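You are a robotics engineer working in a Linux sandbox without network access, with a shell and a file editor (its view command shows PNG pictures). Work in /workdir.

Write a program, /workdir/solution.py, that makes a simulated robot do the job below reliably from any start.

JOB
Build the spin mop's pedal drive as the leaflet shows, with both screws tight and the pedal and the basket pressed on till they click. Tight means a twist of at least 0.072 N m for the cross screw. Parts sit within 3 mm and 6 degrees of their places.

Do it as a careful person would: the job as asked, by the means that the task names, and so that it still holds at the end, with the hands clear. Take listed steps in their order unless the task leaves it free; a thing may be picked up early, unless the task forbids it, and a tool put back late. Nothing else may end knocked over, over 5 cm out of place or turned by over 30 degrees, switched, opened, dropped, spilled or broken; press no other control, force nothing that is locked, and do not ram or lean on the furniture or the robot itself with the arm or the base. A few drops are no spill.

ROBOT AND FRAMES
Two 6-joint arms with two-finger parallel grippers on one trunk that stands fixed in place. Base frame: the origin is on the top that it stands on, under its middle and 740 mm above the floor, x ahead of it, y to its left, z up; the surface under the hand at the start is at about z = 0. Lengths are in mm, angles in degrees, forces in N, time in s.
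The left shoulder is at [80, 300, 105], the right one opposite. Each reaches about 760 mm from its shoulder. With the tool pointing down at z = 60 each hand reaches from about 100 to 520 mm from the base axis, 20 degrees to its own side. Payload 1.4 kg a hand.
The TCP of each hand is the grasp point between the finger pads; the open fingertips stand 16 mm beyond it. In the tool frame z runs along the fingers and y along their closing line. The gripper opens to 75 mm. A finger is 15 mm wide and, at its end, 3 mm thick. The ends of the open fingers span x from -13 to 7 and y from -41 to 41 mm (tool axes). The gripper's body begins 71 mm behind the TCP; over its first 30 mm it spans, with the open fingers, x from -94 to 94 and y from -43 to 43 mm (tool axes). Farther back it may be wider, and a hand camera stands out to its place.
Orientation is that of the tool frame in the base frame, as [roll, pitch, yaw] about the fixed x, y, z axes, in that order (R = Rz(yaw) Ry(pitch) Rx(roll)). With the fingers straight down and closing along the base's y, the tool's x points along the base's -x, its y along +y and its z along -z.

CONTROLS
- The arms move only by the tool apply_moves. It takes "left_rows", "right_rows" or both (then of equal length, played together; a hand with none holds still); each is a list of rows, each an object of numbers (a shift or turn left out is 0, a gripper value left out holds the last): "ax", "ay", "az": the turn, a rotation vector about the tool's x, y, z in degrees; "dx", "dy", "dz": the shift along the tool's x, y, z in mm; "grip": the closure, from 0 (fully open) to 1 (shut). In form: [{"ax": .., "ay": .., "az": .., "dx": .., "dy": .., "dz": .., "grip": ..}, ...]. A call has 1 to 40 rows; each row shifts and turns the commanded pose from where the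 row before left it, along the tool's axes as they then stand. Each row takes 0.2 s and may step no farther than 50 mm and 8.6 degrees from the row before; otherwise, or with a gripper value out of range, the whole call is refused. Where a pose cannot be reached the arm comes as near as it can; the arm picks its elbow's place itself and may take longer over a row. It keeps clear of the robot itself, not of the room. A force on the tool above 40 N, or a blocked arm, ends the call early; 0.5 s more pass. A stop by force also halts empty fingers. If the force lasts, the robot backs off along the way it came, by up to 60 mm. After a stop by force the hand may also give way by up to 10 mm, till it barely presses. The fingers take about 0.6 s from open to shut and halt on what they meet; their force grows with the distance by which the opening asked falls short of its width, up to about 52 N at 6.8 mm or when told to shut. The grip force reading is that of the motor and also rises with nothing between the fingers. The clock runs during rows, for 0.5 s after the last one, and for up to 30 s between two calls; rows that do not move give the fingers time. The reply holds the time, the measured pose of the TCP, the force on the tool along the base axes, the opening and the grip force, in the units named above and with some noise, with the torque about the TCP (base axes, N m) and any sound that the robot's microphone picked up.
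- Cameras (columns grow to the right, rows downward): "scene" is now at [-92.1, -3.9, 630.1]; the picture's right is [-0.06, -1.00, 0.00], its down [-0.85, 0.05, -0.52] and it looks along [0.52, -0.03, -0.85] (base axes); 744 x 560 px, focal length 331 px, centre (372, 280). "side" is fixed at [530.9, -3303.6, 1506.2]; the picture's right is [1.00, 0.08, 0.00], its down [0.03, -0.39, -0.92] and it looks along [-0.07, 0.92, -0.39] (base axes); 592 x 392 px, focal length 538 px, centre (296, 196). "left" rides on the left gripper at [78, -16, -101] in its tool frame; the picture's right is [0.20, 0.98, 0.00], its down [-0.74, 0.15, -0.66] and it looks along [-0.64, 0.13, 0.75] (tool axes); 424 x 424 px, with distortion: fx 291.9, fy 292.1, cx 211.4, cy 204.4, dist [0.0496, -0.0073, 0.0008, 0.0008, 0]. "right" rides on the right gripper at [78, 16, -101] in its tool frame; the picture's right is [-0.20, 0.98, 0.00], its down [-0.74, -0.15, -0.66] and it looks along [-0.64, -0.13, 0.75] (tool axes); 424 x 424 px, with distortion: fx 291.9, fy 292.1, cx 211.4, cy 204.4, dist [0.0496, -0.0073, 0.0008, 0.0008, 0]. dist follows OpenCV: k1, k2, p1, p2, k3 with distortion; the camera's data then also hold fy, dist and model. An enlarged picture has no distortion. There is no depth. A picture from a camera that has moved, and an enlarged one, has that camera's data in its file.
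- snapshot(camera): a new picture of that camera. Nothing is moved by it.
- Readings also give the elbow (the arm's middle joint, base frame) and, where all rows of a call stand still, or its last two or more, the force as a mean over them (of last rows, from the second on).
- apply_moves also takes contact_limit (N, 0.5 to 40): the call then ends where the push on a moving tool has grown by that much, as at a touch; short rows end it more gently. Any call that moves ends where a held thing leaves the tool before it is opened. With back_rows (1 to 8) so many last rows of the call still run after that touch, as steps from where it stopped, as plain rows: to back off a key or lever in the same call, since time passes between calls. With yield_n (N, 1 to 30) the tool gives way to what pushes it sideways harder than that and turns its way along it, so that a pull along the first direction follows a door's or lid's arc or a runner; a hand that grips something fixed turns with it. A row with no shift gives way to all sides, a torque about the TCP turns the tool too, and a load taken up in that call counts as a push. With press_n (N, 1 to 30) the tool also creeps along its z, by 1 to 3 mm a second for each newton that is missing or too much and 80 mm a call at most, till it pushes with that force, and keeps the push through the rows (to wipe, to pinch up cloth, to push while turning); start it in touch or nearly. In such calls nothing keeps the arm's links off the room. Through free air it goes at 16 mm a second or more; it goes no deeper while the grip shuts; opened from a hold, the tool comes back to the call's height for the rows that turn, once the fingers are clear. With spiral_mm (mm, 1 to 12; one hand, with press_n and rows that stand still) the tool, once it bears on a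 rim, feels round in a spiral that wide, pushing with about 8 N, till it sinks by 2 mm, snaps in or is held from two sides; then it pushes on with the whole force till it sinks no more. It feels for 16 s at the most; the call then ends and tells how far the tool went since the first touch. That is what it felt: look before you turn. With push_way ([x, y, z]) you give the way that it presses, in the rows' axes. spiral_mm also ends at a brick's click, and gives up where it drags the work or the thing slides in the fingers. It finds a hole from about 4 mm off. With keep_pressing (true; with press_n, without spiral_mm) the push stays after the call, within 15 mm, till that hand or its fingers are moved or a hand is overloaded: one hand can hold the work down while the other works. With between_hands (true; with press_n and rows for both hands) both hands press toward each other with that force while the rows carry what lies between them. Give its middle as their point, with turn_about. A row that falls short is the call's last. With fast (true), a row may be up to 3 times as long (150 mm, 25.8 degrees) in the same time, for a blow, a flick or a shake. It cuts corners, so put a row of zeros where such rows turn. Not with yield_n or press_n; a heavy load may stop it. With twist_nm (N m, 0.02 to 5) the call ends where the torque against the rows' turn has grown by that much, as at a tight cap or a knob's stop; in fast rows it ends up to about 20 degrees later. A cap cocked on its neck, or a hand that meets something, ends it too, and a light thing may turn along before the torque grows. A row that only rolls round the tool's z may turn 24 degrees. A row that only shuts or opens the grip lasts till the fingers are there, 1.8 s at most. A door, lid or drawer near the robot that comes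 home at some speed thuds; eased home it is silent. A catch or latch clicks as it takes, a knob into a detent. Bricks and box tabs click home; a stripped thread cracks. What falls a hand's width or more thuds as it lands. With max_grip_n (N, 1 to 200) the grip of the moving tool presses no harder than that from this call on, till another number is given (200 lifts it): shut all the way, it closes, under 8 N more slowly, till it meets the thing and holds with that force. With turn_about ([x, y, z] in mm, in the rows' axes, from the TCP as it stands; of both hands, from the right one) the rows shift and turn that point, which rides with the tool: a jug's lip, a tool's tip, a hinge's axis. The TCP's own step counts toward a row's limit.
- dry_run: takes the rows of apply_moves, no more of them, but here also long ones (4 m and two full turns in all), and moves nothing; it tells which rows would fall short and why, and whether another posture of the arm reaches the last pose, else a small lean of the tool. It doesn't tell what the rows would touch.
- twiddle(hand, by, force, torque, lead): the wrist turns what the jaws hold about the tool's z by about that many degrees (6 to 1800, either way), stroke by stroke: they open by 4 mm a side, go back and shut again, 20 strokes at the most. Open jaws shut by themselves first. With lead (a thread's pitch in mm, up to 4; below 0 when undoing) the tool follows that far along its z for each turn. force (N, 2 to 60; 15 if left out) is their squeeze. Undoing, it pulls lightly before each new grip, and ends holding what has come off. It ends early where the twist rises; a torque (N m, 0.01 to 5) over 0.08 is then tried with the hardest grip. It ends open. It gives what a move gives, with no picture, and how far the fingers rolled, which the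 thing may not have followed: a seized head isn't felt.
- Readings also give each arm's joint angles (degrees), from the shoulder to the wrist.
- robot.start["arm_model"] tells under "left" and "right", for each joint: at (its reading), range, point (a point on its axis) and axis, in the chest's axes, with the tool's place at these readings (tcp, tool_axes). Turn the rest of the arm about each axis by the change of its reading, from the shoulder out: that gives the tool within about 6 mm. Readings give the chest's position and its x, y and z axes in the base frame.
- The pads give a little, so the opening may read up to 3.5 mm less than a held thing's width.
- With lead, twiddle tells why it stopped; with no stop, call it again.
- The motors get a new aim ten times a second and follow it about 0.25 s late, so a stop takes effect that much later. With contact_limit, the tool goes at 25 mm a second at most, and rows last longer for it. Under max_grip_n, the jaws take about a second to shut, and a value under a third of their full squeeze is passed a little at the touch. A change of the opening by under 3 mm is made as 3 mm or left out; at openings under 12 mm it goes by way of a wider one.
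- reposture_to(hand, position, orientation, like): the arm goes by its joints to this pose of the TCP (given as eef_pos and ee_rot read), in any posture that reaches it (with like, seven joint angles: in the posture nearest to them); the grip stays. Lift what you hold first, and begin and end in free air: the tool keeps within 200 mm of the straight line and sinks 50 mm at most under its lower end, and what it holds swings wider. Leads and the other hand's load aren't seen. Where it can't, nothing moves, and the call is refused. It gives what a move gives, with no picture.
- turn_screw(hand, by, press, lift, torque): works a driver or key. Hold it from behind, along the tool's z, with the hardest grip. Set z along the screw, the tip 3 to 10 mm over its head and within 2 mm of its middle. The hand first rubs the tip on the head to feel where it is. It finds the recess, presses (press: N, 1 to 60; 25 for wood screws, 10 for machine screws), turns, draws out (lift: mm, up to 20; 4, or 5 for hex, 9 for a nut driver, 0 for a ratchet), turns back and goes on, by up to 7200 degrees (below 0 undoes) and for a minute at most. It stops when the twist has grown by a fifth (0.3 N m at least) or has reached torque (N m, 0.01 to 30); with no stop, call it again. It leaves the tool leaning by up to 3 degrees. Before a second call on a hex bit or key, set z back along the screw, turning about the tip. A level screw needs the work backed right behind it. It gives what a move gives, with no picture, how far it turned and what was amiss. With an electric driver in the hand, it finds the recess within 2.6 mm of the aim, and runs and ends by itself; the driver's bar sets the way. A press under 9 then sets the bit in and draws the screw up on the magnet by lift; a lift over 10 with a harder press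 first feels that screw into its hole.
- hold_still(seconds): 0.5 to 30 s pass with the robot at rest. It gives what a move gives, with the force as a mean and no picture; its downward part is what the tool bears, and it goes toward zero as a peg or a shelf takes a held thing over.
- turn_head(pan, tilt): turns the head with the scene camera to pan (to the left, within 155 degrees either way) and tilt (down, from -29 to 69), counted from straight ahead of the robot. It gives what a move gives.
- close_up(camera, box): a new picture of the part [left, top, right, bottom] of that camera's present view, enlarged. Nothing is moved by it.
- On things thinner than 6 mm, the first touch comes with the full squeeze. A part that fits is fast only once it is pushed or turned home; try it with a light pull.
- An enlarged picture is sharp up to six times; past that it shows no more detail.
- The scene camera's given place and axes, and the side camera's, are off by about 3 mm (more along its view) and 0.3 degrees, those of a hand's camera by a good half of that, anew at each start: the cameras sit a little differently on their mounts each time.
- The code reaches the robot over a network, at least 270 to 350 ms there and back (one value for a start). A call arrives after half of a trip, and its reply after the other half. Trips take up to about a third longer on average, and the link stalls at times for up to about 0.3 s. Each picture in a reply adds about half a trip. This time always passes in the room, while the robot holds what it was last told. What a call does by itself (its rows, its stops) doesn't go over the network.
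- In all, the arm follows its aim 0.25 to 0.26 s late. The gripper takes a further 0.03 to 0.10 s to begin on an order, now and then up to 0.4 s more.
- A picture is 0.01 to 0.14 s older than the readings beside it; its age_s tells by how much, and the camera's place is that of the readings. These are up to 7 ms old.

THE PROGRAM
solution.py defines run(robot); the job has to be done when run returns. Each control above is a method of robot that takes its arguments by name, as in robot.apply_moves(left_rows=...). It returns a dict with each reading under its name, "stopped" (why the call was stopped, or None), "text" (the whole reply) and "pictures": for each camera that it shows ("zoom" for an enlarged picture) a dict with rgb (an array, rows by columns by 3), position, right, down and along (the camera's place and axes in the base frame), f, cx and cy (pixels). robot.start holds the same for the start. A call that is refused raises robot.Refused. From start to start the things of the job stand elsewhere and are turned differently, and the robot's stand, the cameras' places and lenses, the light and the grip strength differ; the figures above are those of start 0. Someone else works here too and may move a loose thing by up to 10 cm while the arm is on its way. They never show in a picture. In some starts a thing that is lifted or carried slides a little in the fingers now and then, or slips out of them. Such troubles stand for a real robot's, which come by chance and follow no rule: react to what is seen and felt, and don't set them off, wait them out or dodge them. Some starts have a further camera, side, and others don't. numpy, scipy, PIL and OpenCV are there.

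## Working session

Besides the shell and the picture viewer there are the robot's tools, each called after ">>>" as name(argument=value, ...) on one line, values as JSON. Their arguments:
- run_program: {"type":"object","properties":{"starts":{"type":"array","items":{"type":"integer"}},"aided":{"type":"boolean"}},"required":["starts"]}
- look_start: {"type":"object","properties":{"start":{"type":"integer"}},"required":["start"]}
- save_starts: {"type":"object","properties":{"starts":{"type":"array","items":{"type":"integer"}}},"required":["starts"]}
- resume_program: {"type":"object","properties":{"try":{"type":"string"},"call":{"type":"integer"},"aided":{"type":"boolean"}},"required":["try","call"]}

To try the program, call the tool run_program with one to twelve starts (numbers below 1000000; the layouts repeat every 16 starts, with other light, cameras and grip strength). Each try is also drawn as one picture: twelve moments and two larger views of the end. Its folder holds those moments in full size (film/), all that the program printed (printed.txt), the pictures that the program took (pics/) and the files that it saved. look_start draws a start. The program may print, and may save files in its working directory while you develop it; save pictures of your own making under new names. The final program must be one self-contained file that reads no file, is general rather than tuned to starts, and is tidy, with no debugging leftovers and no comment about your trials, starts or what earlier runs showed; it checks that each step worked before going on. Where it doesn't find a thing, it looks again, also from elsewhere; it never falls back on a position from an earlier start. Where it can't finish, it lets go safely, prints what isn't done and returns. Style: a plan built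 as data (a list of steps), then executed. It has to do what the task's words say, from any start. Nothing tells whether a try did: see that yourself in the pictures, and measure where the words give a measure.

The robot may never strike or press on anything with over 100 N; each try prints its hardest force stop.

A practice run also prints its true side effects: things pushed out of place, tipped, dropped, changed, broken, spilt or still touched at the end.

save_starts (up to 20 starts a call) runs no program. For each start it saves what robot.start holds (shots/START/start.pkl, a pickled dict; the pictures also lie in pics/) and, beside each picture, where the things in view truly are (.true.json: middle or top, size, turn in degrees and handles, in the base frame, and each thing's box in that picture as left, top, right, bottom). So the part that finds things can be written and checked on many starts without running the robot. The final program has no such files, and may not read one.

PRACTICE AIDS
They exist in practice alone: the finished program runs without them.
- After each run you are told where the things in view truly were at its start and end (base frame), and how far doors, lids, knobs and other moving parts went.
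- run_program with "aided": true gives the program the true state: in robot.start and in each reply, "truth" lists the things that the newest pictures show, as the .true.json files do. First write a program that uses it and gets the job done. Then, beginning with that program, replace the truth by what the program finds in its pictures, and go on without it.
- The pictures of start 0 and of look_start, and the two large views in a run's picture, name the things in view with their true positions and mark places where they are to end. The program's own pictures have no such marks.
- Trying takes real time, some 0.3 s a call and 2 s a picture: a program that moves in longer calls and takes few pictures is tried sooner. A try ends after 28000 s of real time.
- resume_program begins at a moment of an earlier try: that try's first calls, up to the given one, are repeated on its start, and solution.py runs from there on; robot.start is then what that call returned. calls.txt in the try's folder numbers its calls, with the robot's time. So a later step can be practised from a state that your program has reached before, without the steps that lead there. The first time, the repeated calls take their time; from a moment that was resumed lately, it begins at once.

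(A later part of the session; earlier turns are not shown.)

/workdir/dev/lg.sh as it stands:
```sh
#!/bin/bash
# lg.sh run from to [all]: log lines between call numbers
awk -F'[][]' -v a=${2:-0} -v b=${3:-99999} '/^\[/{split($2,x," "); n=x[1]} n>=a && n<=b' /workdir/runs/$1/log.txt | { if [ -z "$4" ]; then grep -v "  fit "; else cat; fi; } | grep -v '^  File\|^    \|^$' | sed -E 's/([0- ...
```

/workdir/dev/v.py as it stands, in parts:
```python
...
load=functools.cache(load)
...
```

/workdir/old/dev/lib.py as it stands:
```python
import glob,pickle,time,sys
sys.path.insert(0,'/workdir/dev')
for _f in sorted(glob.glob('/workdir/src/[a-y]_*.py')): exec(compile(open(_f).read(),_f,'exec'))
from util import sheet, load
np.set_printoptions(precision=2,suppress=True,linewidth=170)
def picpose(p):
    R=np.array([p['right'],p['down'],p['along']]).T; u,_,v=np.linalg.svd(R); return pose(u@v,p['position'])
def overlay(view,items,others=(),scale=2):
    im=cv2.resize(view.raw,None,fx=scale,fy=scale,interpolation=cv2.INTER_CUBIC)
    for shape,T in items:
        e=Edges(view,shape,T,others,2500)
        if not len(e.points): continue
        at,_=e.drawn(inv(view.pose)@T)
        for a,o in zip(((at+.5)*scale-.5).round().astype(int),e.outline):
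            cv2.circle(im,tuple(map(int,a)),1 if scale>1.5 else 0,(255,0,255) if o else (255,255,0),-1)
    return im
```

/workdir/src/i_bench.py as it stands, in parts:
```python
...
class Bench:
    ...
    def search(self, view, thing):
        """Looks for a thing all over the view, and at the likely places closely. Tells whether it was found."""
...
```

>>> run_program(starts=[16,17,18,19,20,21,22,23,24,25,26,27], aided=true)

```text
start 16: the program did not end by itself; ended at 30 s after 19 calls; force stops 0; side effects: none; picture: runs/042_start16/film.png
truly, at the start (base frame, mm): gear housing middle [406.0, -62.0, 18.0], turned -104.0 degrees; toothed bar middle [83.0, 128.0, 10.0], turned 140.0 degrees; return spring middle [401.0, 127.0, 12.0], turned 106.0 degrees; yellow gear middle [336.0, -227.0, 15.0], turned -73.0 degrees; red spindle middle [394.0, -335.0, 32.0], turned -108.0 degrees; white gear middle [275.0, 192.0, 15.0], turned 54.0 degrees; gear cover middle [410.0, 322.0, 19.0], turned 103.0 degrees; spin basket middle [543.0, -256.0, 31.0], turned 88.0 degrees; pedal middle [361.0, -454.0, 8.0], turned -17.0 degrees; screw block middle [249.0, -336.0, 6.0], turned -90.0 degrees; spring rest middle [401.0, 126.0, 5.0], turned -74.0 degrees; leaflet middle [615.0, 150.0, 133.0], turned -90.0 degrees; cross screwdriver middle [200.0, -60.0, 15.0], turned -121.0 degrees
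truly, at the end (base frame, mm): gear housing middle [406.0, -62.0, 18.0], turned -104.0 degrees; toothed bar middle [83.0, 128.0, 10.0], turned 140.0 degrees; return spring middle [401.0, 127.0, 12.0], turned 106.0 degrees; yellow gear middle [336.0, -227.0, 15.0], turned -73.0 degrees; red spindle middle [394.0, -335.0, 32.0], turned -108.0 degrees; white gear middle [275.0, 192.0, 15.0], turned 54.0 degrees; gear cover middle [410.0, 322.0, 19.0], turned 103.0 degrees; spin basket middle [543.0, -256.0, 31.0], turned 88.0 degrees; pedal middle [361.0, -454.0, 8.0], turned -17.0 degrees; screw block middle [249.0, -336.0, 6.0], turned -90.0 degrees; spring rest middle [401.0, 126.0, 5.0], turned -74.0 degrees; cross screwdriver middle [200.0, -60.0, 15.0], turned -121.0 degrees; leaflet middle [615.0, 150.0, 133.0], turned -90.0 degrees

start 17: the simulator could not run this start; take another

start 18: the program did not end by itself; ended at 30 s after 18 calls; force stops 0; side effects: none; picture: runs/042_start18/film.png
truly, at the start (base frame, mm): gear housing middle [366.0, -124.0, 18.0], turned -88.0 degrees; toothed bar middle [345.0, 61.0, 10.0], turned -102.0 degrees; return spring middle [448.0, 30.0, 12.0], turned 79.0 degrees; yellow gear middle [177.0, -309.0, 15.0], turned -57.0 degrees; red spindle middle [533.0, -158.0, 32.0], turned 176.0 degrees; white gear middle [123.0, 130.0, 15.0], turned 178.0 degrees; gear cover middle [376.0, 200.0, 19.0], turned 176.0 degrees; cross screw middle [492.0, -178.0, 3.0], turned -1.0 degrees; spin basket middle [407.0, -394.0, 31.0], turned 94.0 degrees; pedal middle [547.0, -275.0, 8.0], turned -150.0 degrees; screw block middle [253.0, -353.0, 6.0], turned -91.0 degrees; leaflet middle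 [608.0, 121.0, 133.0], turned -89.0 degrees; spring rest middle [448.0, 29.0, 5.0], turned -101.0 degrees; cross screwdriver middle [226.0, -82.0, 15.0], turned -97.0 degrees
truly, at the end (base frame, mm): gear housing middle [366.0, -124.0, 18.0], turned -88.0 degrees; toothed bar middle [345.0, 61.0, 10.0], turned -102.0 degrees; return spring middle [448.0, 30.0, 12.0], turned 79.0 degrees; yellow gear middle [177.0, -309.0, 15.0], turned -57.0 degrees; red spindle middle [533.0, -158.0, 32.0], turned 176.0 degrees; white gear middle [123.0, 130.0, 15.0], turned 178.0 degrees; gear cover middle [376.0, 200.0, 19.0], turned 176.0 degrees; cross screw middle [169.0, -72.0, 3.0], turned -77.0 degrees; cross screw middle [492.0, -178.0, 3.0], turned -1.0 degrees; spin basket middle [407.0, -394.0, 31.0], turned 94.0 degrees; pedal middle [547.0, -275.0, 8.0], turned -150.0 degrees; screw block middle [253.0, -353.0, 6.0], turned -91.0 degrees; cross screwdriver middle [226.0, -82.0, 15.0], turned -97.0 degrees; spring rest middle [448.0, 29.0, 5.0], turned -101.0 degrees; leaflet middle [608.0, 121.0, 133.0], turned -89.0 degrees

start 19: the program ran to its end; ended at 952 s after 482 calls; force stops 0; side effects: none; picture: runs/042_start19/film.png
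truly, at the start (base frame, mm): gear housing middle [374.0, -93.0, 18.0], turned -94.0 degrees; toothed bar middle [350.0, 52.0, 10.0], turned 95.0 degrees; yellow gear middle [500.0, -215.0, 15.0], turned 138.0 degrees; red spindle middle [507.0, -321.0, 32.0], turned -177.0 degrees; white gear middle [200.0, 168.0, 15.0], turned 46.0 degrees; gear cover middle [424.0, 239.0, 19.0], turned 61.0 degrees; cross screw middle [441.0, -287.0, 3.0], turned 13.0 degrees; spin basket middle [441.0, -433.0, 31.0], turned 105.0 degrees; pedal middle [157.0, -206.0, 8.0], turned -99.0 degrees; screw block middle [242.0, -360.0, 6.0], turned -94.0 degrees; cross screwdriver middle [235.0, -185.0, 15.0], turned -91.0 degrees; spring rest middle [454.0, 72.0, 5.0], turned -89.0 degrees; leaflet middle [641.0, 99.0, 133.0], turned -94.0 degrees
truly, at the end (base frame, mm): gear housing middle [145.0, -11.0, 18.0], turned -97.0 degrees; toothed bar middle [136.0, 41.0, 15.0], turned -97.0 degrees; red spindle middle [168.0, -74.0, 37.0], turned -123.0 degrees; gear cover middle [173.0, -15.0, 32.0], turned -97.0 degrees; cross screw middle [73.0, -166.0, 3.0], turned -58.0 degrees; spin basket middle [441.0, -433.0, 31.0], turned 105.0 degrees; pedal middle [157.0, -206.0, 8.0], turned -99.0 degrees; cross screwdriver middle [235.0, -185.0, 15.0], turned -91.0 degrees; screw block middle [242.0, -360.0, 6.0], turned -94.0 degrees; spring rest middle [453.0, 74.0, 5.0], turned -89.0 degrees; leaflet middle [641.0, 99.0, 133.0], turned -94.0 degrees
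Trying to put the white gear on the first pin: the housing is not where it was seen.
Trying to stand screw 2 in its hole: the right arm was stopped: stopped in row 5 (right hand): the arm was blocked (arm near the robot's body); the commanded pose is now the measured one.
Refused: it found no way there; nothing moved

start 20: the simulator could not run this start; take another

start 21: the simulator could not run this start; take another

start 22: the program ran to its end; ended at 461 s after 236 calls; force stops 0; side effects: none; picture: runs/042_start22/film.png
truly, at the start (base frame, mm): gear housing middle [352.0, -212.0, 18.0], turned -111.0 degrees; toothed bar middle [316.0, -6.0, 10.0], turned 42.0 degrees; return spring middle [421.0, -4.0, 12.0], turned 79.0 degrees; yellow gear middle [70.0, -436.0, 15.0], turned 136.0 degrees; red spindle middle [584.0, -381.0, 32.0], turned -43.0 degrees; white gear middle [160.0, 74.0, 15.0], turned 80.0 degrees; gear cover middle [370.0, 179.0, 19.0], turned 86.0 degrees; spin basket middle [341.0, -558.0, 31.0], turned -66.0 degrees; pedal middle [599.0, -289.0, 8.0], turned 104.0 degrees; screw block middle [220.0, -473.0, 6.0], turned -90.0 degrees; cross screwdriver middle [176.0, -185.0, 15.0], turned -74.0 degrees; spring rest middle [421.0, -5.0, 5.0], turned -101.0 degrees; leaflet middle [589.0, 11.0, 133.0], turned -90.0 degrees
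truly, at the end (base frame, mm): gear housing middle [352.0, -212.0, 18.0], turned -110.0 degrees; toothed bar middle [354.0, -160.0, 15.0], turned -110.0 degrees; return spring middle [421.0, -4.0, 12.0], turned 79.0 degrees; yellow gear middle [70.0, -436.0, 15.0], turned 136.0 degrees; red spindle middle [584.0, -381.0, 32.0], turned -43.0 degrees; white gear middle [160.0, 74.0, 15.0], turned 80.0 degrees; gear cover middle [409.0, 148.0, 19.0], turned 86.0 degrees; spin basket middle [341.0, -558.0, 31.0], turned -66.0 degrees; pedal middle [599.0, -289.0, 8.0], turned 104.0 degrees; cross screwdriver middle [176.0, -185.0, 15.0], turned -74.0 degrees; screw block middle [220.0, -473.0, 6.0], turned -90.0 degrees; spring rest middle [421.0, -5.0, 5.0], turned -101.0 degrees
Trying to lay the spring behind the bar: no hand can bring the spring to its place.
Trying to lay the spring behind the bar: no hand can bring the spring to its place.
Trying to lay the spring behind the bar: no hand can bring the spring to its place.
GAVE UP at 2 3 attempts have failed

start 23: the program ran to its end; ended at 600 s after 342 calls; force stops 0; side effects: none; picture: runs/042_start23/film.png
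truly, at the start (base frame, mm): gear housing middle [406.0, -89.0, 18.0], turned 114.0 degrees; toothed bar middle [137.0, 98.0, 10.0], turned -109.0 degrees; return spring middle [458.0, 86.0, 12.0], turned 121.0 degrees; yellow gear middle [142.0, 6.0, 15.0], turned 127.0 degrees; red spindle middle [202.0, -227.0, 32.0], turned -136.0 degrees; white gear middle [335.0, 225.0, 15.0], turned 175.0 degrees; gear cover middle [280.0, 353.0, 19.0], turned 19.0 degrees; cross screw middle [361.0, -447.0, 3.0], turned -90.0 degrees; spin basket middle [369.0, -341.0, 31.0], turned -95.0 degrees; pedal middle [589.0, -246.0, 8.0], turned 121.0 degrees; screw block middle [258.0, -324.0, 6.0], turned -90.0 degrees; spring rest middle [459.0, 85.0, 5.0], turned -59.0 degrees; leaflet middle [625.0, 162.0, 133.0], turned -90.0 degrees; cross screwdriver middle [238.0, -59.0, 15.0], turned -90.0 degrees
truly, at the end (base frame, mm): gear housing middle [325.0, 62.0, 18.0], turned -90.0 degrees; toothed bar middle [308.0, 112.0, 15.0], turned -90.0 degrees; yellow gear middle [203.0, 8.0, 29.0], turned 140.0 degrees; red spindle middle [202.0, -227.0, 32.0], turned -136.0 degrees; white gear middle [335.0, 225.0, 15.0], turned 175.0 degrees; gear cover middle [280.0, 353.0, 19.0], turned 19.0 degrees; cross screw middle [361.0, -447.0, 3.0], turned -90.0 degrees; spin basket middle [369.0, -341.0, 31.0], turned -95.0 degrees; pedal middle [589.0, -246.0, 8.0], turned 121.0 degrees; screw block middle [258.0, -324.0, 6.0], turned -90.0 degrees; cross screwdriver middle [237.0, -59.0, 15.0], turned -93.0 degrees; spring rest middle [459.0, 84.0, 5.0], turned -59.0 degrees; leaflet middle [625.0, 162.0, 133.0], turned -90.0 degrees
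Trying to put the yellow gear on the middle pin: the left arm was stopped: stopped in row 6 (left hand): the held thing left the tool; the commanded pose is now the measured one.
GAVE UP at 3 the yellow gear is nowhere to be seen

start 24: the program ran to its end; ended at 3421 s after 1781 calls; force stops 0; side effects: wj md pedal is still touched; picture: runs/042_start24/film.png
truly, at the start (base frame, mm): gear housing middle [343.0, 15.0, 18.0], turned -87.0 degrees; toothed bar middle [265.0, 197.0, 10.0], turned -92.0 degrees; return spring middle [405.0, 155.0, 12.0], turned 124.0 degrees; yellow gear middle [534.0, -81.0, 15.0], turned 135.0 degrees; red spindle middle [384.0, -218.0, 32.0], turned 20.0 degrees; white gear middle [95.0, 139.0, 15.0], turned -52.0 degrees; gear cover middle [347.0, 357.0, 19.0], turned 161.0 degrees; cross screw middle [88.0, -92.0, 3.0], turned -96.0 degrees; spin basket middle [381.0, -374.0, 31.0], turned 92.0 degrees; pedal middle [344.0, -132.0, 8.0], turned 170.0 degrees; spring rest middle [406.0, 154.0, 5.0], turned -56.0 degrees; screw block middle [250.0, -269.0, 6.0], turned -89.0 degrees; leaflet middle [590.0, 202.0, 133.0], turned -86.0 degrees; cross screwdriver middle [217.0, -33.0, 15.0], turned -81.0 degrees
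truly, at the end (base frame, mm): gear housing middle [226.0, 69.0, 41.0], turned -92.0 degrees; toothed bar middle [214.0, 118.0, 29.0], turned -91.0 degrees; return spring middle [285.0, 117.0, 18.0], turned 84.0 degrees; red spindle middle [256.0, 13.0, 68.0], turned 50.0 degrees; gear cover middle [256.0, 71.0, 52.0], turned -92.0 degrees; cross screw middle [292.0, 142.0, 37.0], turned -177.0 degrees; cross screw middle [225.0, 145.0, 43.0], turned -106.0 degrees; spin basket middle [394.0, -370.0, 31.0], turned 93.0 degrees; pedal middle [173.0, 121.0, 42.0], turned -92.0 degrees; cross screwdriver middle [241.0, -18.0, 13.0], turned -47.0 degrees; spring rest middle [405.0, 156.0, 5.0], turned -56.0 degrees; leaflet middle [590.0, 202.0, 133.0], turned -86.0 degrees
Trying to tighten screw 1: the bit does not find the recess of screw 1.
Trying to press the pedal on till it clicks: the pedal does not click.
Trying to press the pedal on till it clicks: the cover is not where it was seen.
GAVE UP at 14 the cover is nowhere to be seen

start 25: the program did not end by itself; ended at 28 s after 16 calls; force stops 0; side effects: none; picture: runs/042_start25/film.png
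truly, at the start (base frame, mm): gear housing middle [382.0, -54.0, 18.0], turned 180.0 degrees; toothed bar middle [210.0, 332.0, 10.0], turned 41.0 degrees; yellow gear middle [435.0, -287.0, 15.0], turned 35.0 degrees; red spindle middle [483.0, -423.0, 32.0], turned -163.0 degrees; white gear middle [166.0, 174.0, 15.0], turned 169.0 degrees; gear cover middle [331.0, 136.0, 19.0], turned 106.0 degrees; cross screw middle [385.0, -395.0, 3.0], turned 0.0 degrees; spin basket middle [595.0, -317.0, 31.0], turned -26.0 degrees; pedal middle [569.0, -187.0, 8.0], turned -51.0 degrees; screw block middle [292.0, -321.0, 6.0], turned -83.0 degrees; leaflet middle [569.0, 229.0, 133.0], turned -86.0 degrees; spring rest middle [436.0, 104.0, 5.0], turned -75.0 degrees; cross screwdriver middle [224.0, -23.0, 15.0], turned -92.0 degrees
truly, at the end (base frame, mm): gear housing middle [382.0, -54.0, 18.0], turned 180.0 degrees; toothed bar middle [210.0, 332.0, 10.0], turned 41.0 degrees; return spring middle [436.0, 106.0, 12.0], turned 105.0 degrees; yellow gear middle [435.0, -287.0, 15.0], turned 35.0 degrees; red spindle middle [483.0, -423.0, 32.0], turned -163.0 degrees; white gear middle [166.0, 174.0, 15.0], turned 169.0 degrees; gear cover middle [331.0, 136.0, 19.0], turned 106.0 degrees; cross screw middle [385.0, -395.0, 3.0], turned 0.0 degrees; spin basket middle [595.0, -317.0, 31.0], turned -26.0 degrees; pedal middle [569.0, -187.0, 8.0], turned -51.0 degrees; screw block middle [292.0, -321.0, 6.0], turned -83.0 degrees; spring rest middle [436.0, 104.0, 5.0], turned -75.0 degrees; leaflet middle [569.0, 229.0, 133.0], turned -86.0 degrees; cross screwdriver middle [224.0, -23.0, 15.0], turned -92.0 degrees

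start 26: the program did not end by itself; ended at 29 s after 17 calls; force stops 0; side effects: none; picture: runs/042_start26/film.png
truly, at the start (base frame, mm): gear housing middle [384.0, -29.0, 18.0], turned -83.0 degrees; toothed bar middle [359.0, 160.0, 10.0], turned -84.0 degrees; return spring middle [475.0, 109.0, 12.0], turned 122.0 degrees; yellow gear middle [381.0, -234.0, 15.0], turned -135.0 degrees; red spindle middle [590.0, -182.0, 32.0], turned 126.0 degrees; white gear middle [191.0, 132.0, 15.0], turned -117.0 degrees; gear cover middle [403.0, 326.0, 19.0], turned -92.0 degrees; cross screw middle [173.0, -131.0, 3.0], turned 101.0 degrees; spin basket middle [433.0, -422.0, 31.0], turned -51.0 degrees; pedal middle [101.0, -138.0, 8.0], turned 67.0 degrees; screw block middle [268.0, -318.0, 6.0], turned -89.0 degrees; spring rest middle [476.0, 108.0, 5.0], turned -58.0 degrees; leaflet middle [622.0, 176.0, 133.0], turned -91.0 degrees; cross screwdriver middle [246.0, -75.0, 15.0], turned -100.0 degrees
truly, at the end (base frame, mm): gear housing middle [384.0, -29.0, 18.0], turned -83.0 degrees; toothed bar middle [359.0, 160.0, 10.0], turned -84.0 degrees; return spring middle [475.0, 109.0, 12.0], turned 122.0 degrees; yellow gear middle [381.0, -234.0, 15.0], turned -135.0 degrees; red spindle middle [590.0, -182.0, 32.0], turned 126.0 degrees; white gear middle [191.0, 132.0, 15.0], turned -117.0 degrees; gear cover middle [403.0, 326.0, 19.0], turned -92.0 degrees; cross screw middle [216.0, -390.0, 3.0], turned -92.0 degrees; cross screw middle [173.0, -131.0, 3.0], turned 101.0 degrees; spin basket middle [433.0, -422.0, 31.0], turned -51.0 degrees; pedal middle [101.0, -138.0, 8.0], turned 67.0 degrees; screw block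 middle [268.0, -318.0, 6.0], turned -89.0 degrees; cross screwdriver middle [246.0, -75.0, 15.0], turned -100.0 degrees; spring rest middle [476.0, 108.0, 5.0], turned -58.0 degrees; leaflet middle [622.0, 176.0, 133.0], turned -91.0 degrees

start 27: the simulator could not run this start; take another
```

```bash
cd /workdir; for d in runs/042*; do echo "== $d $(grep STATE $d/log.txt | tail -1)"; grep -h "TROUBLE\|GAVE\|Error" $d/log.txt | cut -c1-160; done
```

```text
== runs/042_start16 
== runs/042_start17 
== runs/042_start18 
== runs/042_start19 [476 935s] === STATE 8 screw 2
[349 666s] TROUBLE the housing is not where it was seen
[480 949s] TROUBLE the right arm was stopped: stopped in row 5 (right hand): the arm was blocked (arm near the robot's body); the commanded pose is now the meas
== runs/042_start20 
== runs/042_start21 
== runs/042_start22 [223 442s] === STATE 2 spring
[225 442s] TROUBLE no hand can bring the spring to its place
[230 451s] TROUBLE no hand can bring the spring to its place
[233 454s] TROUBLE no hand can bring the spring to its place
[234 457s] GAVE UP 3 attempts have failed
== runs/042_start23 [159 303s] === STATE 3 yellow gear
[177 339s] TROUBLE the left arm was stopped: stopped in row 6 (left hand): the held thing left the tool; the commanded pose is now the measured one
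[341 580s] GAVE UP the yellow gear is nowhere to be seen
== runs/042_start24 [1657 3192s] === STATE pedal on
[1198 2402s] TROUBLE the bit does not find the recess of screw 1
[1669 3214s] TROUBLE the pedal does not click
[1677 3229s] TROUBLE the cover is not where it was seen
[1767 3400s] GAVE UP the cover is nowhere to be seen
== runs/042_start25 
== runs/042_start26 
== runs/042_start27 
```

```bash
cd /workdir; ls -la --time-style=full-iso runs/042_start16 runs/042_start17 runs/042_start24 runs/042_start22 runs/042_start19 runs/042_start23 | cut -c24-120; cat runs/042_start16/printed.txt | tail -5; tail -3 runs/042_start16/log.txt; tail -4 runs/042_start16/calls.txt | cut -c1-200; for n in 19 22 23 24; do tail -1 runs/042_start$n/log.txt; grep -c close_up runs/042_start$n/calls.txt; done; free -m; nproc; cat /sys/fs/cgroup/memory.events /sys/fs/cgroup/memory.max /sys/fs/cgroup/memory.peak 2>/dev/null
```

```text
nt   4096 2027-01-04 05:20:52.600634222 +0000 .
nt   4096 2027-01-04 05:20:10.188632672 +0000 ..
nt    358 1970-01-01 00:00:00.000000000 +0000 calls.txt
nt   4096 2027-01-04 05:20:52.412634215 +0000 film
nt 841983 1970-01-01 00:00:00.000000000 +0000 film.png
nt    732 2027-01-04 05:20:38.732633715 +0000 log.txt
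nt   4096 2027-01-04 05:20:38.327110290 +0000 pics
nt      0 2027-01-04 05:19:02.296047274 +0000 printed.txt
nt 140331 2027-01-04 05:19:01.918765057 +0000 solution.py



nt   4096 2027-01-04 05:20:54.816634303 +0000 .
nt   4096 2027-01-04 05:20:10.188632672 +0000 ..
nt   4096 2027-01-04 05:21:26.876635475 +0000 .link
nt    410 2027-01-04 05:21:22.272635307 +0000 log.txt
nt   4096 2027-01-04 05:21:26.836635474 +0000 pics
nt      0 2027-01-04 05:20:10.600632687 +0000 printed.txt
nt 140331 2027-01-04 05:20:08.032525536 +0000 solution.py



nt     4096 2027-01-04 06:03:12.304727046 +0000 .
nt     4096 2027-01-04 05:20:10.188632672 +0000 ..
nt    10940 1970-01-01 00:00:00.000000000 +0000 calls.txt
nt     4096 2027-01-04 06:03:12.260727045 +0000 film
nt  1166823 1970-01-01 00:00:00.000000000 +0000 film.png
nt 18229756 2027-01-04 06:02:27.324725402 +0000 log.pkl
nt    22363 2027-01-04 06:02:27.268725400 +0000 log.txt
nt    12288 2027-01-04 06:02:19.852725129 +0000 pics
nt      319 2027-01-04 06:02:27.264725400 +0000 printed.txt
nt   140331 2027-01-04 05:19:31.595209158 +0000 solution.py



nt     4096 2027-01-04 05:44:15.164685485 +0000 .
nt     4096 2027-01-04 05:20:10.188632672 +0000 ..
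nt     5179 1970-01-01 00:00:00.000000000 +0000 calls.txt
nt     4096 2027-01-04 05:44:15.136685484 +0000 film
nt  1230449 1970-01-01 00:00:00.000000000 +0000 film.png
nt 15473746 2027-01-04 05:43:45.612684405 +0000 log.pkl
nt    15105 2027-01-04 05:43:45.580684404 +0000 log.txt
nt    12288 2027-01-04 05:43:39.016684164 +0000 pics
nt      288 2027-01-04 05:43:41.328684248 +0000 printed.txt
nt   140331 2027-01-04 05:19:32.586437719 +0000 solution.py



nt     4096 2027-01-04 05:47:33.480692733 +0000 .
nt     4096 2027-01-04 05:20:10.188632672 +0000 ..
nt     7541 1970-01-01 00:00:00.000000000 +0000 calls.txt
nt     4096 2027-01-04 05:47:33.364692729 +0000 film
nt  1230201 1970-01-01 00:00:00.000000000 +0000 film.png
nt 22783679 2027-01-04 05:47:13.272691995 +0000 log.pkl
nt    23092 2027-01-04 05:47:13.216691992 +0000 log.txt
nt    12288 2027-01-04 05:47:09.600691860 +0000 pics
nt      230 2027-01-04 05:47:09.796691867 +0000 printed.txt
nt   140331 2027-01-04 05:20:02.782465299 +0000 solution.py



nt     4096 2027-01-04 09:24:19.925168108 +0000 .
nt     4096 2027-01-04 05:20:10.188632672 +0000 ..
nt    43441 1970-01-01 00:00:00.000000000 +0000 calls.txt
nt     4096 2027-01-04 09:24:19.765168102 +0000 film
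nt  1214985 1970-01-01 00:00:00.000000000 +0000 film.png
nt 40144385 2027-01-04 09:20:51.597160494 +0000 log.pkl
nt    57525 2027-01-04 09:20:51.389160486 +0000 log.txt
nt    36864 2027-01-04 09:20:51.377160486 +0000 pics
nt      270 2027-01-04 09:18:07.965154513 +0000 printed.txt
nt   140331 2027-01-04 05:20:04.578757092 +0000 solution.py
[15 7s]   fit scene bar 1.00/0.95 sh1.00 d [-1.   2.1  2.2] r [-0.7 -0.7 -0.2]
[18 7s]   fit scene block 1.00/0.82 sh1.00 d [-0.9  3.1 -1.2] r [0.8 1.1 0.1]
[19 7s]   fit scene rest 0.95/0.96 sh1.00 d [ 0.6  2.9 -2. ] r [-0.3  0.   0.1]
16 25.4 s close_up
17 27.0 s close_up
18 28.4 s close_up
19 29.3 s close_up
[481 951s] cpu 113.956427137
153
[236 461s] cpu 112.59640526599999
114
[342 600s] cpu 129.092457117
176
[1781 3419s] cpu 170.393433743
422
               total        used        free      shared  buff/cache   available
Mem:            3984         263        3817          13          56        3721
Swap:              0           0           0
2
```

```bash
cd /workdir; ls runs/042_start24/pics | head -5; cat > dev/rt.py <<'EOF'
import sys,os,re,glob,numpy as np
d='/workdir/runs/'+sys.argv[1]
calls=[l.split() for l in open(d+'/calls.txt')]; cu=[int(c[0]) for c in calls if c[-1]=='close_up']
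F=sorted((os.path.getmtime(f),f) for f in glob.glob(d+'/pics/*zoom*.png') or glob.glob(d+'/pics/*zoom*'))
N=[int(re.findall(r'\d+',os.path.basename(f))[0]) for _,f in F]; T=np.array([t for t,_ in F]); T-=T[0]
if N[-1]<=len(cu)+2: N=cu[:len(T)]
last=(0,0,0)
for l in open(d+'/log.txt'):
    if re.search(sys.argv[2] if len(sys.argv)>2 else 'STATE|TROUBLE|GAVE',l):
        n,t=map(int,re.findall(r'\d+',l)[:2]); r=np.interp(n,N,T); print(f'calls +{n-last[0]:4d} robot +{t-last[1]:4d} real +{r-last[2]:5.0f}  until',l.strip()[:60]); last=(n,t,r)
EOF
python dev/rt.py 042_start24; python dev/rt.py 042_start19; du -sh runs; df -h /workdir | tail -1
```

```text
000_left.json
000_left.png
000_right.json
000_right.png
000_scene.json
calls +  54 robot + 102 real +    0  until [54 102s] === STATE 0 housing
calls +   0 robot +   0 real +    0  until [54 102s] === STATE 1 bar
calls +  57 robot + 109 real +    0  until [111 211s] === STATE 2 spring
calls +  38 robot +  68 real +    0  until [149 279s] === STATE 3 yellow gear
calls +  43 robot +  84 real +    0  until [192 363s] === STATE 4 spindle
calls +  53 robot + 101 real +    0  until [245 464s] === STATE 5 white gear
calls +  47 robot +  84 real +    0  until [292 548s] === STATE 6 cover
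calls +  68 robot + 135 real +    0  until [360 683s] === STATE 7 screw 1
calls +  36 robot +  75 real +    0  until [396 758s] === STATE 8 screw 2
calls +  36 robot +  75 real +    0  until [432 833s] === STATE 9 screw 1
calls + 257 robot + 577 real +    0  until [689 1410s] === STATE 10 screw 2
calls + 228 robot + 480 real +    0  until [917 1890s] === STATE 11 screwdriver
calls +  24 robot +  46 real +    0  until [941 1936s] === STATE screw 1 up
calls + 257 robot + 466 real +    0  until [1198 2402s] TROUBLE the bit does not find the recess of scr
calls +  13 robot +  19 real +    0  until [1211 2421s] === STATE screw 1 up
calls +  71 robot + 133 real +    0  until [1282 2554s] === STATE 12 screwdriver
calls +   9 robot +  11 real +    0  until [1291 2565s] === STATE screw 2 up
calls + 322 robot + 542 real +    0  until [1613 3107s] === STATE 13 screwdriver
calls +  13 robot +  26 real +    0  until [1626 3133s] === STATE 14 pedal
calls +  31 robot +  59 real +    0  until [1657 3192s] === STATE pedal on
calls +  12 robot +  22 real +    0  until [1669 3214s] TROUBLE the pedal does not click
calls +   8 robot +  15 real +    0  until [1677 3229s] TROUBLE the cover is not where it was seen
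calls +  90 robot + 171 real +    0  until [1767 3400s] GAVE UP the cover is nowhere to be seen
calls +  84 robot + 170 real +    0  until [84 170s] === STATE 0 housing
calls +  25 robot +  49 real +    0  until [109 219s] === STATE 1 bar
calls +  61 robot + 111 real +    0  until [170 330s] === STATE 2 spring
calls +  46 robot +  87 real +    0  until [216 417s] === STATE 3 yellow gear
calls +  35 robot +  65 real +    0  until [251 482s] === STATE 4 spindle
calls +  41 robot +  75 real +    0  until [292 557s] === STATE 5 white gear
calls +  57 robot + 109 real +    0  until [349 666s] TROUBLE the housing is not where it was seen
calls +  20 robot +  35 real +    0  until [369 701s] === STATE 6 cover
calls +  43 robot +  96 real +    0  until [412 797s] === STATE 7 screw 1
calls +  64 robot + 138 real +    0  until [476 935s] === STATE 8 screw 2
calls +   4 robot +  14 real +    0  until [480 949s] TROUBLE the right arm was stopped: stopped in row
1.6G	runs
/dev/vda        252G  3.1G   79G   4% /
```

```bash
cd /workdir; dev/lg.sh 042_start24 500 1000 | grep -v settled | head -120
```

```text
[501 1009s] stroke 3.35 (236, -87.0, [401.0, 90.0, 38.0])
[517 1045s] pinch -3.17 [ 0.02 -0.41 2.62] 8.2
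[521 1059s] stroke 2.87 (23, -87.0, [401.0, 89.0, 37.0])
[536 1103s] pinch -3.12 [0.05 0.24 2.3 ] 8.3
[541 1122s] stroke 2.39 (173, -88.0, [400.0, 89.0, 37.0])
[555 1154s] pinch -2.83 [-0.17 -0.57 2.32] 7.8
[559 1166s] stroke 1.91 (324, -88.0, [400.0, 89.0, 36.0])
[576 1204s] pinch -3.21 [-0.61 -0.82 2.54] 8.2
[580 1216s] stroke 1.43 (111, -88.0, [400.0, 89.0, 36.0])
[595 1248s] pinch -3.59 [-0.96 -0.73 3.12] 8.3
[609 1270s] stroke 0.96 (47, -88.0, [401.0, 88.0, 35.0])
[624 1303s] pinch -3.03 [ 0.31 -1. 2.52] 7.8
[648 1338s] stroke 0.48 (195, -90.0, [402.0, 86.0, 35.0])
[663 1369s] pinch -3.02 [-1.65 0.31 2.25] 8.2
[674 1385s] down 0.16
[680 1398s] stroke 0.16 (76, -89.0, [400.0, 88.0, 34.0])
[689 1410s] gap [ 0.82 -0.28 0.59]
[689 1410s] === STATE 10 screw 2
[704 1439s] pinch -2.56 [0.17 0.34 2.18] 8.3
[708 1452s] stroke 4.32 (11, -89.0, [332.0, 86.0, 39.0])
[722 1482s] pinch -2.51 [-0.14 0.03 2.39] 8.3
[726 1495s] stroke 3.84 (157, -88.0, [329.0, 88.0, 38.0])
[739 1522s] pinch -2.65 [-0.77 -0.32 2.17] 7.8
[743 1535s] stroke 3.35 (306, -89.0, [328.0, 90.0, 38.0])
[757 1565s] pinch -2.18 [-1.11 -0.09 1.78] 8.2
[763 1581s] stroke 2.87 (91, -89.0, [329.0, 92.0, 37.0])
[776 1610s] pinch -2.37 [ 0.54 -0.04 1.77] 8.3
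[780 1623s] stroke 2.39 (237, -90.0, [330.0, 94.0, 37.0])
[796 1660s] pinch -1.58 [0.43 0.05 1.08] 8.3
[800 1673s] stroke 1.91 (23, -90.0, [329.0, 95.0, 36.0])
[814 1704s] pinch -2.63 [-0.53 -0.28 2.18] 7.8
[818 1716s] stroke 1.43 (172, -90.0, [329.0, 95.0, 36.0])
[831 1745s] pinch -2.71 [-0.13 -0.04 2.37] 8.2
[845 1768s] stroke 0.96 (108, -91.0, [330.0, 95.0, 35.0])
[858 1796s] pinch -2.60 [-0.43 0.65 2.32] 8.3
[879 1826s] stroke 0.48 (258, -90.0, [330.0, 94.0, 35.0])
[893 1856s] pinch -2.82 [ 0.2 -0.04 2.33] 8.3
[904 1872s] down 0.16
[910 1882s] stroke 0.16 (146, -90.0, [329.0, 95.0, 34.0])
[917 1890s] gap [-0.3 0.1 1.25]
[917 1890s] === STATE 11 screwdriver
[917 1890s] screwdriver direct 9.08 relay 12.36
[930 1919s] pick short -0.86 miss [1.21 0.27 1.26]
[931 1921s] closed 32.6
[941 1936s] bit 0.88 [ 0.24 -2.03 0.07]
[941 1936s] === STATE screw 1 up
[945 1945s] bit 0.74 [-0.39 0.63 0.01]
[951 1954s] bit 0.89 [-0.15 1.58 1.43]
[956 1961s] bit 0.87 [-0.32 1.85 0. ]
[973 2001s] bit 0.84 [-0.24 1.95 -0.74]
[973 2001s] engage [-1.31 -0. ] felt [ 0.65 0.2 -0.78]
[975 2003s] drive 11 -0.03 -0.13 [ 0.41 -1.31 -1.78] [-1.6 0.1 9.2] (52, -89.0, [394.0, 94.0, 34.0])
[977 2006s] drive 11 -0.06 -0.02 [-0.42 -0.8 -2.71] [3.9 1.9 9.3] (52, -89.0, [394.0, 94.0, 34.0])
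[979 2009s] drive 11 0.83 -0.02 [-1.3 -2.36 -5.51] [4. 2. 9.7] (50, -90.0, [393.0, 92.0, 34.0])
[981 2012s] drive 11 0.84 -0.00 [-1.53 -2.54 -6.46] [ 2. 1.5 10.6] (47, -90.0, [393.0, 92.0, 34.0])
[983 2015s] drive 11 0.83 -0.01 [-1.11 -3.09 -6.83] [1.1 2.6 8.5] (41, -90.0, [393.0, 92.0, 34.0])
[985 2018s] drive 11 0.83 0.02 [-1.38 -3.07 -6.5 ] [4.5 2.9 7.8] (34, -90.0, [393.0, 92.0, 34.0])
[987 2021s] drive 11 0.84 0.02 [-1.04 -2.96 -6.46] [3.6 1.8 9.2] (27, -90.0, [393.0, 92.0, 34.0])
[989 2024s] drive 11 0.85 0.04 [-0.7 -3.04 -6.04] [2.4 0.9 8.4] (21, -90.0, [393.0, 92.0, 34.0])
[991 2026s] drive 11 0.81 0.06 [-1.5 -3.67 -5.07] [ 1. -0.4 7.8] (15, -90.0, [393.0, 92.0, 34.0])
[993 2029s] drive 11 0.81 0.09 [-1.48 -3.08 -4.17] [-0.1 -1.6 7.8] (9, -90.0, [393.0, 92.0, 34.0])
[995 2032s] drive 11 0.82 0.10 [-2.03 -2.2 -3.74] [-0.8 -3.2 9.2] (5, -90.0, [393.0, 92.0, 34.0])
[997 2035s] drive 11 0.83 0.06 [-1.74 -1.7 -2.86] [ 1.3 -0.4 8.1] (4, -90.0, [393.0, 92.0, 34.0])
[999 2038s] drive 11 0.84 0.04 [-1.26 -1.01 -2.38] [-2. -3.6 9.7] (5, -90.0, [393.0, 92.0, 34.0])
```

```bash
cd /workdir; ls -l --time-style=full-iso runs/042_start24/pics | sed -n '10,14p;400,402p;800,802p' | cut -c24-; dev/lg.sh 042_start24 1000 1700 | grep -v "settled\| bit " | sed -E 's/\[[^]]*\] \(/(/; s/, \[[0-9., ]*\]\)/)/' | awk '!/drive/ || (++n%2==0)' | cut -c1-110 | head -150
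```

```text
t    190 1970-01-01 00:00:00.000000000 +0000 007_zoom.json
t 558100 1970-01-01 00:00:00.000000000 +0000 007_zoom.png
t    190 1970-01-01 00:00:00.000000000 +0000 008_zoom.json
t 553247 1970-01-01 00:00:00.000000000 +0000 008_zoom.png
t    188 1970-01-01 00:00:00.000000000 +0000 009_zoom.json
t    196 1970-01-01 00:00:00.000000000 +0000 1582_zoom.json
t 226557 1970-01-01 00:00:00.000000000 +0000 1582_zoom.png
t    196 1970-01-01 00:00:00.000000000 +0000 1584_zoom.json
t    196 1970-01-01 00:00:00.000000000 +0000 900_zoom.json
t 232364 1970-01-01 00:00:00.000000000 +0000 900_zoom.png
t    194 1970-01-01 00:00:00.000000000 +0000 902_zoom.json
[1021 2083s] engage [-1.31 -0.03] felt [ 0.84 1.02 -1.56]
[1023 2086s] drive 11 0.05 -0.09 [ 2.14 -1. -3.03] (4, -90.0)
[1027 2092s] drive 11 0.11 -0.00 [-0.48 -0.69 -5.19] (1, -90.0)
[1031 2098s] drive 11 0.12 0.01 [-0.24 -1.79 -6.69] (346, -90.0)
[1035 2103s] drive 11 0.10 0.06 [-0.33 -2.58 -6.46] (329, -90.0)
[1039 2109s] drive 11 0.10 0.07 [-0.69 -2.6 -5.06] (314, -90.0)
[1043 2115s] drive 11 0.10 0.16 [-1.06 -1.83 -3.56] (305, -90.0)
[1047 2121s] drive 11 0.24 0.18 [-1.58 -0.08 -2.34] (290, -90.0)
[1068 2158s] engage [-3.65 -0.27] felt [-1.15 1.12 -3.14]
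[1081 2181s] engage [ 5.23 -2.67] felt [ 2.49 -2.69 -0.43]
[1097 2210s] engage [-0.44 2.23] felt [-1.58 2.76 -1.57]
[1115 2243s] engage [-1.45 4.2 ] felt [-4.1 4.96 -0.41]
[1136 2283s] engage [-0.1 2.33] felt [-2.21 3.28 -0.94]
[1164 2339s] engage [-2.11 -0.12] felt [-1.97 0.25 -2.54]
[1181 2371s] engage [-1.65 0.25] felt [-1.37 -0.6 -2.91]
[1196 2398s] engage [-1.82 0.01] felt [-1.36 -0.87 -3.75]
[1201 2408s] screwdriver direct 7.55 relay inf
[1211 2421s] === STATE screw 1 up
[1245 2484s] engage [-1.67 -0.68] felt [-0.64 0.49 -3.47]
[1270 2534s] engage [-0.12 -1.06] felt [ 1.23 -0.86 -1.51]
[1274 2540s] drive 11 0.05 0.15 [-0.36 -0.57 -5.21] (284, -90.0)
[1278 2546s] drive 11 7.96 0.20 [-1.63 -1.68 -6.92] (275, -97.0)
[1282 2554s] screwdriver direct 8.21 relay inf
[1291 2565s] === STATE screw 2 up
[1327 2636s] engage [-2.77 -0.55] felt [-1.56 0.03 -2.87]
[1341 2660s] engage [0.47 4.24] felt [-0.34 1.84 -0.45]
[1354 2679s] engage [-1.81 -0.82] felt [-0.98 -0.16 -2.57]
[1367 2700s] engage [-1.01 3.82] felt [-1.44 1.75 -0.59]
[1383 2727s] engage [-1.21 -1. ] felt [-0. 0.21 -2.86]
[1404 2765s] engage [-1.41 -0.98] felt [-1.07 -0.08 -2.65]
[1417 2786s] engage [-0.27 4.26] felt [-0.87 2.54 -0.91]
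[1433 2814s] engage [-0.91 -0.97] felt [-0.19 0.04 -2.78]
[1437 2820s] drive 11 -0.00 -0.03 [-0.72 -2.45 -4.13] (123, -99.0)
[1441 2826s] drive 11 0.00 0.04 [-0.03 -3.04 -5.15] (122, -98.0)
[1445 2832s] drive 11 -0.01 0.04 [ 1.09 -2.58 -4.45] (115, -98.0)
[1449 2838s] drive 11 -0.00 0.04 [ 0.72 -1.89 -2.27] (103, -98.0)
[1453 2843s] drive 11 0.01 0.15 [ 0.18 -0.01 -0.9 ] (90, -99.0)
[1457 2849s] drive 11 0.04 0.15 [0.38 1.69 0.5 ] (77, -99.0)
[1461 2855s] drive 11 0.06 0.12 [ 0.13 2.53 -0.31] (63, -99.0)
[1476 2881s] engage [-2.11 -0.7 ] felt [-1.29 0.55 -2.92]
[1488 2899s] engage [-1.01 -1.38] felt [ 0.66 -0.6 -2.55]
[1500 2917s] engage [-0.83 -1.08] felt [ 0.02 -0.26 -2.66]
[1504 2923s] drive 11 0.00 0.00 [-0.23 -2.35 -4.16] (58, -99.0)
[1508 2928s] drive 11 -0.02 0.01 [ 0.12 -2.83 -5.14] (46, -99.0)
[1512 2934s] drive 11 -0.03 0.04 [ 1.3 -2.23 -4.53] (32, -99.0)
[1516 2940s] drive 11 -0.00 0.07 [ 0.89 -1.92 -2.55] (29, -99.0)
[1520 2946s] drive 11 -0.01 0.18 [ 0.48 0.04 -1.79] (32, -99.0)
[1524 2951s] drive 11 7.70e-06 0.14 [ 0.74 1.47 -0.38] (19, -99.0)
[1528 2957s] drive 11 0.06 0.20 [ 1.19 1.86 -0.98] (9, -99.0)
[1551 3002s] engage [-1.66 -0.93] felt [-1. 0.19 -2.82]
[1566 3028s] engage [-1.24 4.54] felt [-1.59 2.47 -0.83]
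[1583 3058s] engage [-1.11 -1.09] felt [-0.61 -0.11 -2.74]
[1595 3076s] engage [ 0.37 -0.03] felt [ 0.88 -1.12 -1.98]
[1599 3082s] drive 11 -0.17 0.02 [-0.2 -1.8 -5.96] (10, -99.0)
[1603 3088s] drive 11 -0.08 0.11 [ 0.88 -2.05 -6.87] (358, -99.0)
[1607 3094s] drive 11 5.04 0.24 [ 1.36 -3.71 -6.34] (347, -104.0)
[1613 3107s] === STATE 13 screwdriver
[1626 3133s] === STATE 14 pedal
[1628 3133s] pedal direct 2.31 relay inf
[1638 3154s] pick short 0.76 miss [-0.58 0.86 -1. ]
[1639 3155s] closed 30.7
[1644 3163s] pedal right tilt 16.87 q [ 59. 36. -22. -27. 6. 7.]
[1653 3186s] lined up 9 [ 1.9 -0. 19.4 -0. -0.9 -0. ]
[1657 3192s] sunk 4.0 [-0.8 0.8 3.3 0.4 1.1 -0.1] [-1. -2.7 -0.9]
[1657 3192s] === STATE pedal on
[1661 3199s] sunk -3 [0.6 0.3 1.8 0.4 1.4 0. ] [-1.5 -2.1 5.5]
[1662 3201s] press 8 [-0.2 0.3 1. 0.1 0.3 0. ] [2. 3.9 9.9] False
[1663 3202s] press 12 [-0.4 -0.3 0.4 -0.1 0.1 -0.1] [ 0.4 0.6 11.7] False
[1664 3204s] reply apply_moves {'heard': 'snap'}
[1664 3204s] press 16 [-1.3 -0.2 -1.1 -0.1 0.2 -0.1] [-0.3 -0.9 14.2] False
[1665 3206s] press 20 [-1.2 -0.2 -1.5 -0.2 0.3 -0.2] [ 0.8 1.4 19.7] False
[1666 3208s] press 24 [-2.1 -0.2 -2.7 -0.1 0.6 -0.1] [-0.6 -2.1 21.8] False
[1667 3210s] press 28 [-4.1 -0.2 -5.5 -0.2 1.2 -0.2] [ 1. 0.8 26.3] False
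[1668 3212s] press 32 [-5.6 0. -9.2 -0.1 1.8 -0. ] [ 0. 0.4 28. ] False
[1669 3214s] press 36 [-6.1 -0.2 -9.7 -0.2 1.8 -0.2] [ 0.3 -0.1 32.8] False
[1669 3214s] TROUBLE the pedal does not click
[1677 3229s] TROUBLE the cover is not where it was seen
```

```bash
cd /workdir; for n in 19 22 23 24; do grep -h "settled\|STATE" runs/042_start$n/log.txt | sed -E 's/.*settled after //; s/.*STATE ([0-9]*) .*/|\1:/' | tr '\n' ' '; echo; done; cat dev/c.py dev/v.py dev/tr.py; cd dev; cat > t41.py <<'EOF'
from lib import *
L=load(sys.argv[1]); a,b=map(int,sys.argv[2:4]); last=None
for n,name,k,r in L['calls']:
    if a<=n<=b and 'aim' in k:
        if last is None: last=k['q']
        print(n,k['rows'],'aim',degrees(k['aim']-last),'q',degrees(k['q']-last),'lag',degrees(k['q']-k['aim']))
EOF
python t41.py 042_start24 502 520
```

```text
|0: 0 |1: 3 4 4 1 |2: 1 1 |3: 0 0 |4: 4 1 |5: 0 6 |6: 4 2 |7: 3 1 3 |8: 
|0: |1: 3 12 9 |2: 
|0: 6 |1: 4 4 |2: 0 7 |3: 4 
|0: |1: 4 6 2 |2: 1 2 |3: 1 5 |4: 7 7 |5: 2 6 |6: 3 0 3 |7: 1 4 |8: 3 4 |9: 3 1 4 3 2 1 4 1 2 1 |10: 1 2 0 2 1 4 2 1 1 1 |11: 2 [941 1936s] === STATE screw 1 up 13 10 3 4 5 6 9 13 7 4 [1211 2421s] === STATE screw 1 up 7 13 |12: [1291 2565s] === STATE screw 2 up 13 3 0 2 3 7 2 5 1 1 1 9 4 5 1 |13: |14: 0 7 [1657 3192s] === STATE pedal on 
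"""c.py run first last : aims and readings"""
from lib import *
L=load(sys.argv[1]); a,b=map(int,sys.argv[2:4]); prev={}
for n,name,k,r in L['calls']:
    if 'aim' not in k:
        if a<=n<=b: print(n,name,k,r.get('stopped'))
        continue
    h=k['hand']; p=prev.get(h); prev[h]=k
    if a<=n<=b and p: print(n,k['rows'],'daim',degrees(k['aim']-p['aim']).round(1),'dq',degrees(k['q']-p['q']).round(1),'lag',degrees(k['q']-k['aim']).round(1),'dp',(k['tool'][:3,3]-p['tool'][:3,3]).round(1),'F',np.array(r[h+'_contact_force']).round(0),'w',r[h+'_width'])
"""v.py run n1 n2 ... : pictures with the last fit drawn (prefix r = raw)"""
from lib import *
from PIL import Image
K=kinds()
import functools
load=functools.cache(load)
def raw(run,n): return cv2.imdecode(load(run)['pics'][n],1) if 'pics' in load(run) else np.array(Image.open(f'/workdir/runs/{run}/pics/{mapped(run,n)}').convert('RGB'))
def mapped(run,n):
    cs=[int(l.split()[0]) for l in open(f'/workdir/runs/{run}/calls.txt') if 'close_up' in l]
    return sorted(f.split('/')[-1] for f in glob.glob(f'/workdir/runs/{run}/pics/*zoom.png'))[cs.index(n)]
def view_of(run,F):
    return View(dict(rgb=raw(run,F['n']),f=F['f'],cx=F['centre'][0]+.5,cy=F['centre'][1]+.5),F['pose'],F['white'],F['covers'],F['cam'])
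def others_of(F):
    return [(K[n.rstrip(' 12')].shape,T) for n,T in F['others'] if norm(T[:3,3]-F['found'][:3,3])<200]+([(fingers(F['hand'][0]),F['hand'][1])] if F['hand'] else [])
if __name__=='__main__':
    run=sys.argv[1]; L=load(run); ims=[]; args=sys.argv[2:]
    for a in args:
        n=min(L['pics'],key=lambda m:abs(m-int(a.lstrip('r'))-.1)); Fs={F['name']:F for F in L['fits'] if F['n']==n}
        if a[0]=='r' or not Fs: im=raw(run,n)
        else:
            for k,F in enumerate(Fs.values()):
                v=view_of(run,F)
                if k: v.raw=im
                im=overlay(v,[(K[F['name'].rstrip(' 12')].shape,F['found'])],others_of(F),1)
        ims.append(im if im.shape[1]<500 else cv2.resize(im,(563,424),interpolation=cv2.INTER_AREA)[:,70:494])
    sheet(ims,'a.png',min(3,len(ims)) if len(ims)!=4 else 2,1,args)
"""tr.py run n1 n2.. : truth relative to the housing"""
from lib import *
L=load(sys.argv[1])
for a in sys.argv[2:]:
    T=[t for n,t in L['truth'] if n==int(a)]
    if not T: print(a,'none'); continue
    for t in T[0]: print(a,{k:v for k,v in t.items() if k not in('box',)})
503 37 aim [-0.23 -0.62  0.27 -0.21 -0.08  0.4 ] q [0. 0. 0. 0. 0. 0.] lag [ 0.23  0.62 -0.27  0.21  0.08 -0.4 ]
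505 7 aim [-0.   -0.1  -0.03 -0.39  0.02  0.02] q [ 0.03 -0.05  0.18 -0.54  0.02 -0.01] lag [ 0.03  0.05  0.21 -0.15 -0.   -0.03]
506 7 aim [ 0.02 -0.16  0.15 -0.61  0.04  0.01] q [ 0.04  0.07  0.09 -0.38 -0.04 -0.04] lag [ 0.02  0.23 -0.05  0.23 -0.08 -0.05]
507 7 aim [ 0.04 -0.03  0.06 -0.64 -0.02 -0.02] q [ 0.07  0.08  0.26 -0.68 -0.11 -0.06] lag [ 0.03  0.11  0.2  -0.04 -0.09 -0.04]
508 3 aim [ 0.07  1.17  0.23 -1.    0.23 -0.04] q [ 0.12  0.27  0.35 -0.94 -0.01 -0.01] lag [ 0.05 -0.91  0.12  0.06 -0.24  0.03]
509 3 aim [ 0.05  2.04  0.19 -0.87  0.18 -0.07] q [ 0.06  1.2   0.24 -0.91  0.05  0.02] lag [ 0.01 -0.84  0.06 -0.03 -0.13  0.09]
510 3 aim [ 0.08  2.9   0.24 -0.89  0.15 -0.08] q [ 0.16  2.28  0.3  -0.71 -0.02 -0.02] lag [ 0.08 -0.62  0.06  0.18 -0.17  0.07]
511 3 aim [ 0.03  3.25  0.21 -0.99  0.19 -0.06] q [ 0.13  2.31  0.29 -0.93  0.03  0.02] lag [ 0.1  -0.94  0.08  0.06 -0.16  0.08]
512 3 aim [ 0.04  3.58  0.21 -0.88  0.16 -0.08] q [ 0.15  2.4   0.34 -1.06  0.03  0.  ] lag [ 0.11 -1.18  0.12 -0.19 -0.13  0.08]
513 3 aim [ 0.03  3.83  0.19 -0.81  0.16 -0.07] q [ 0.08  2.42  0.33 -1.08  0.03 -0.04] lag [ 0.05 -1.41  0.14 -0.27 -0.13  0.04]
514 3 aim [ 0.06  4.08  0.2  -0.8   0.16 -0.05] q [ 0.04  2.6   0.09 -0.8   0.07  0.  ] lag [-0.02 -1.47 -0.1   0.   -0.09  0.06]
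515 3 aim [ 0.08  4.33  0.32 -0.94  0.14 -0.07] q [ 0.1   2.54  0.2  -0.97  0.01 -0.06] lag [ 0.02 -1.79 -0.12 -0.03 -0.13  0.02]
516 1 aim [ 0.1   2.44  0.17 -0.98  0.03 -0.04] q [ 0.15  2.54  0.05 -0.72 -0.02 -0.01] lag [ 0.05  0.1  -0.12  0.26 -0.05  0.03]
517 1 aim [ 0.1   2.44  0.17 -0.98  0.03 -0.04] q [ 0.15  2.46  0.17 -0.99 -0.06 -0.01] lag [ 0.05  0.02  0.01 -0.01 -0.09  0.03]
518 36 aim [ -12.03   -0.06    3.11   -5.49   -0.69 -204.16] q [ -12.03    0.63    2.82   -5.33   -0.25 -203.97] lag [ 0.    0.69 -0.29  0.17  0.45  0.19]
519 1 aim [ -12.03    0.53    2.78   -5.34   -0.23 -203.95] q [ -12.09    0.7     2.77   -5.28   -0.04 -203.92] lag [-0.06  0.17 -0.01  0.06  0.19  0.03]
520 1 aim [ -12.03    0.53    2.78   -5.34   -0.23 -203.95] q [ -12.06    0.53    2.94   -5.76   -0.2  -204.02] lag [-0.03  0.    0.16 -0.42  0.02 -0.07]
```

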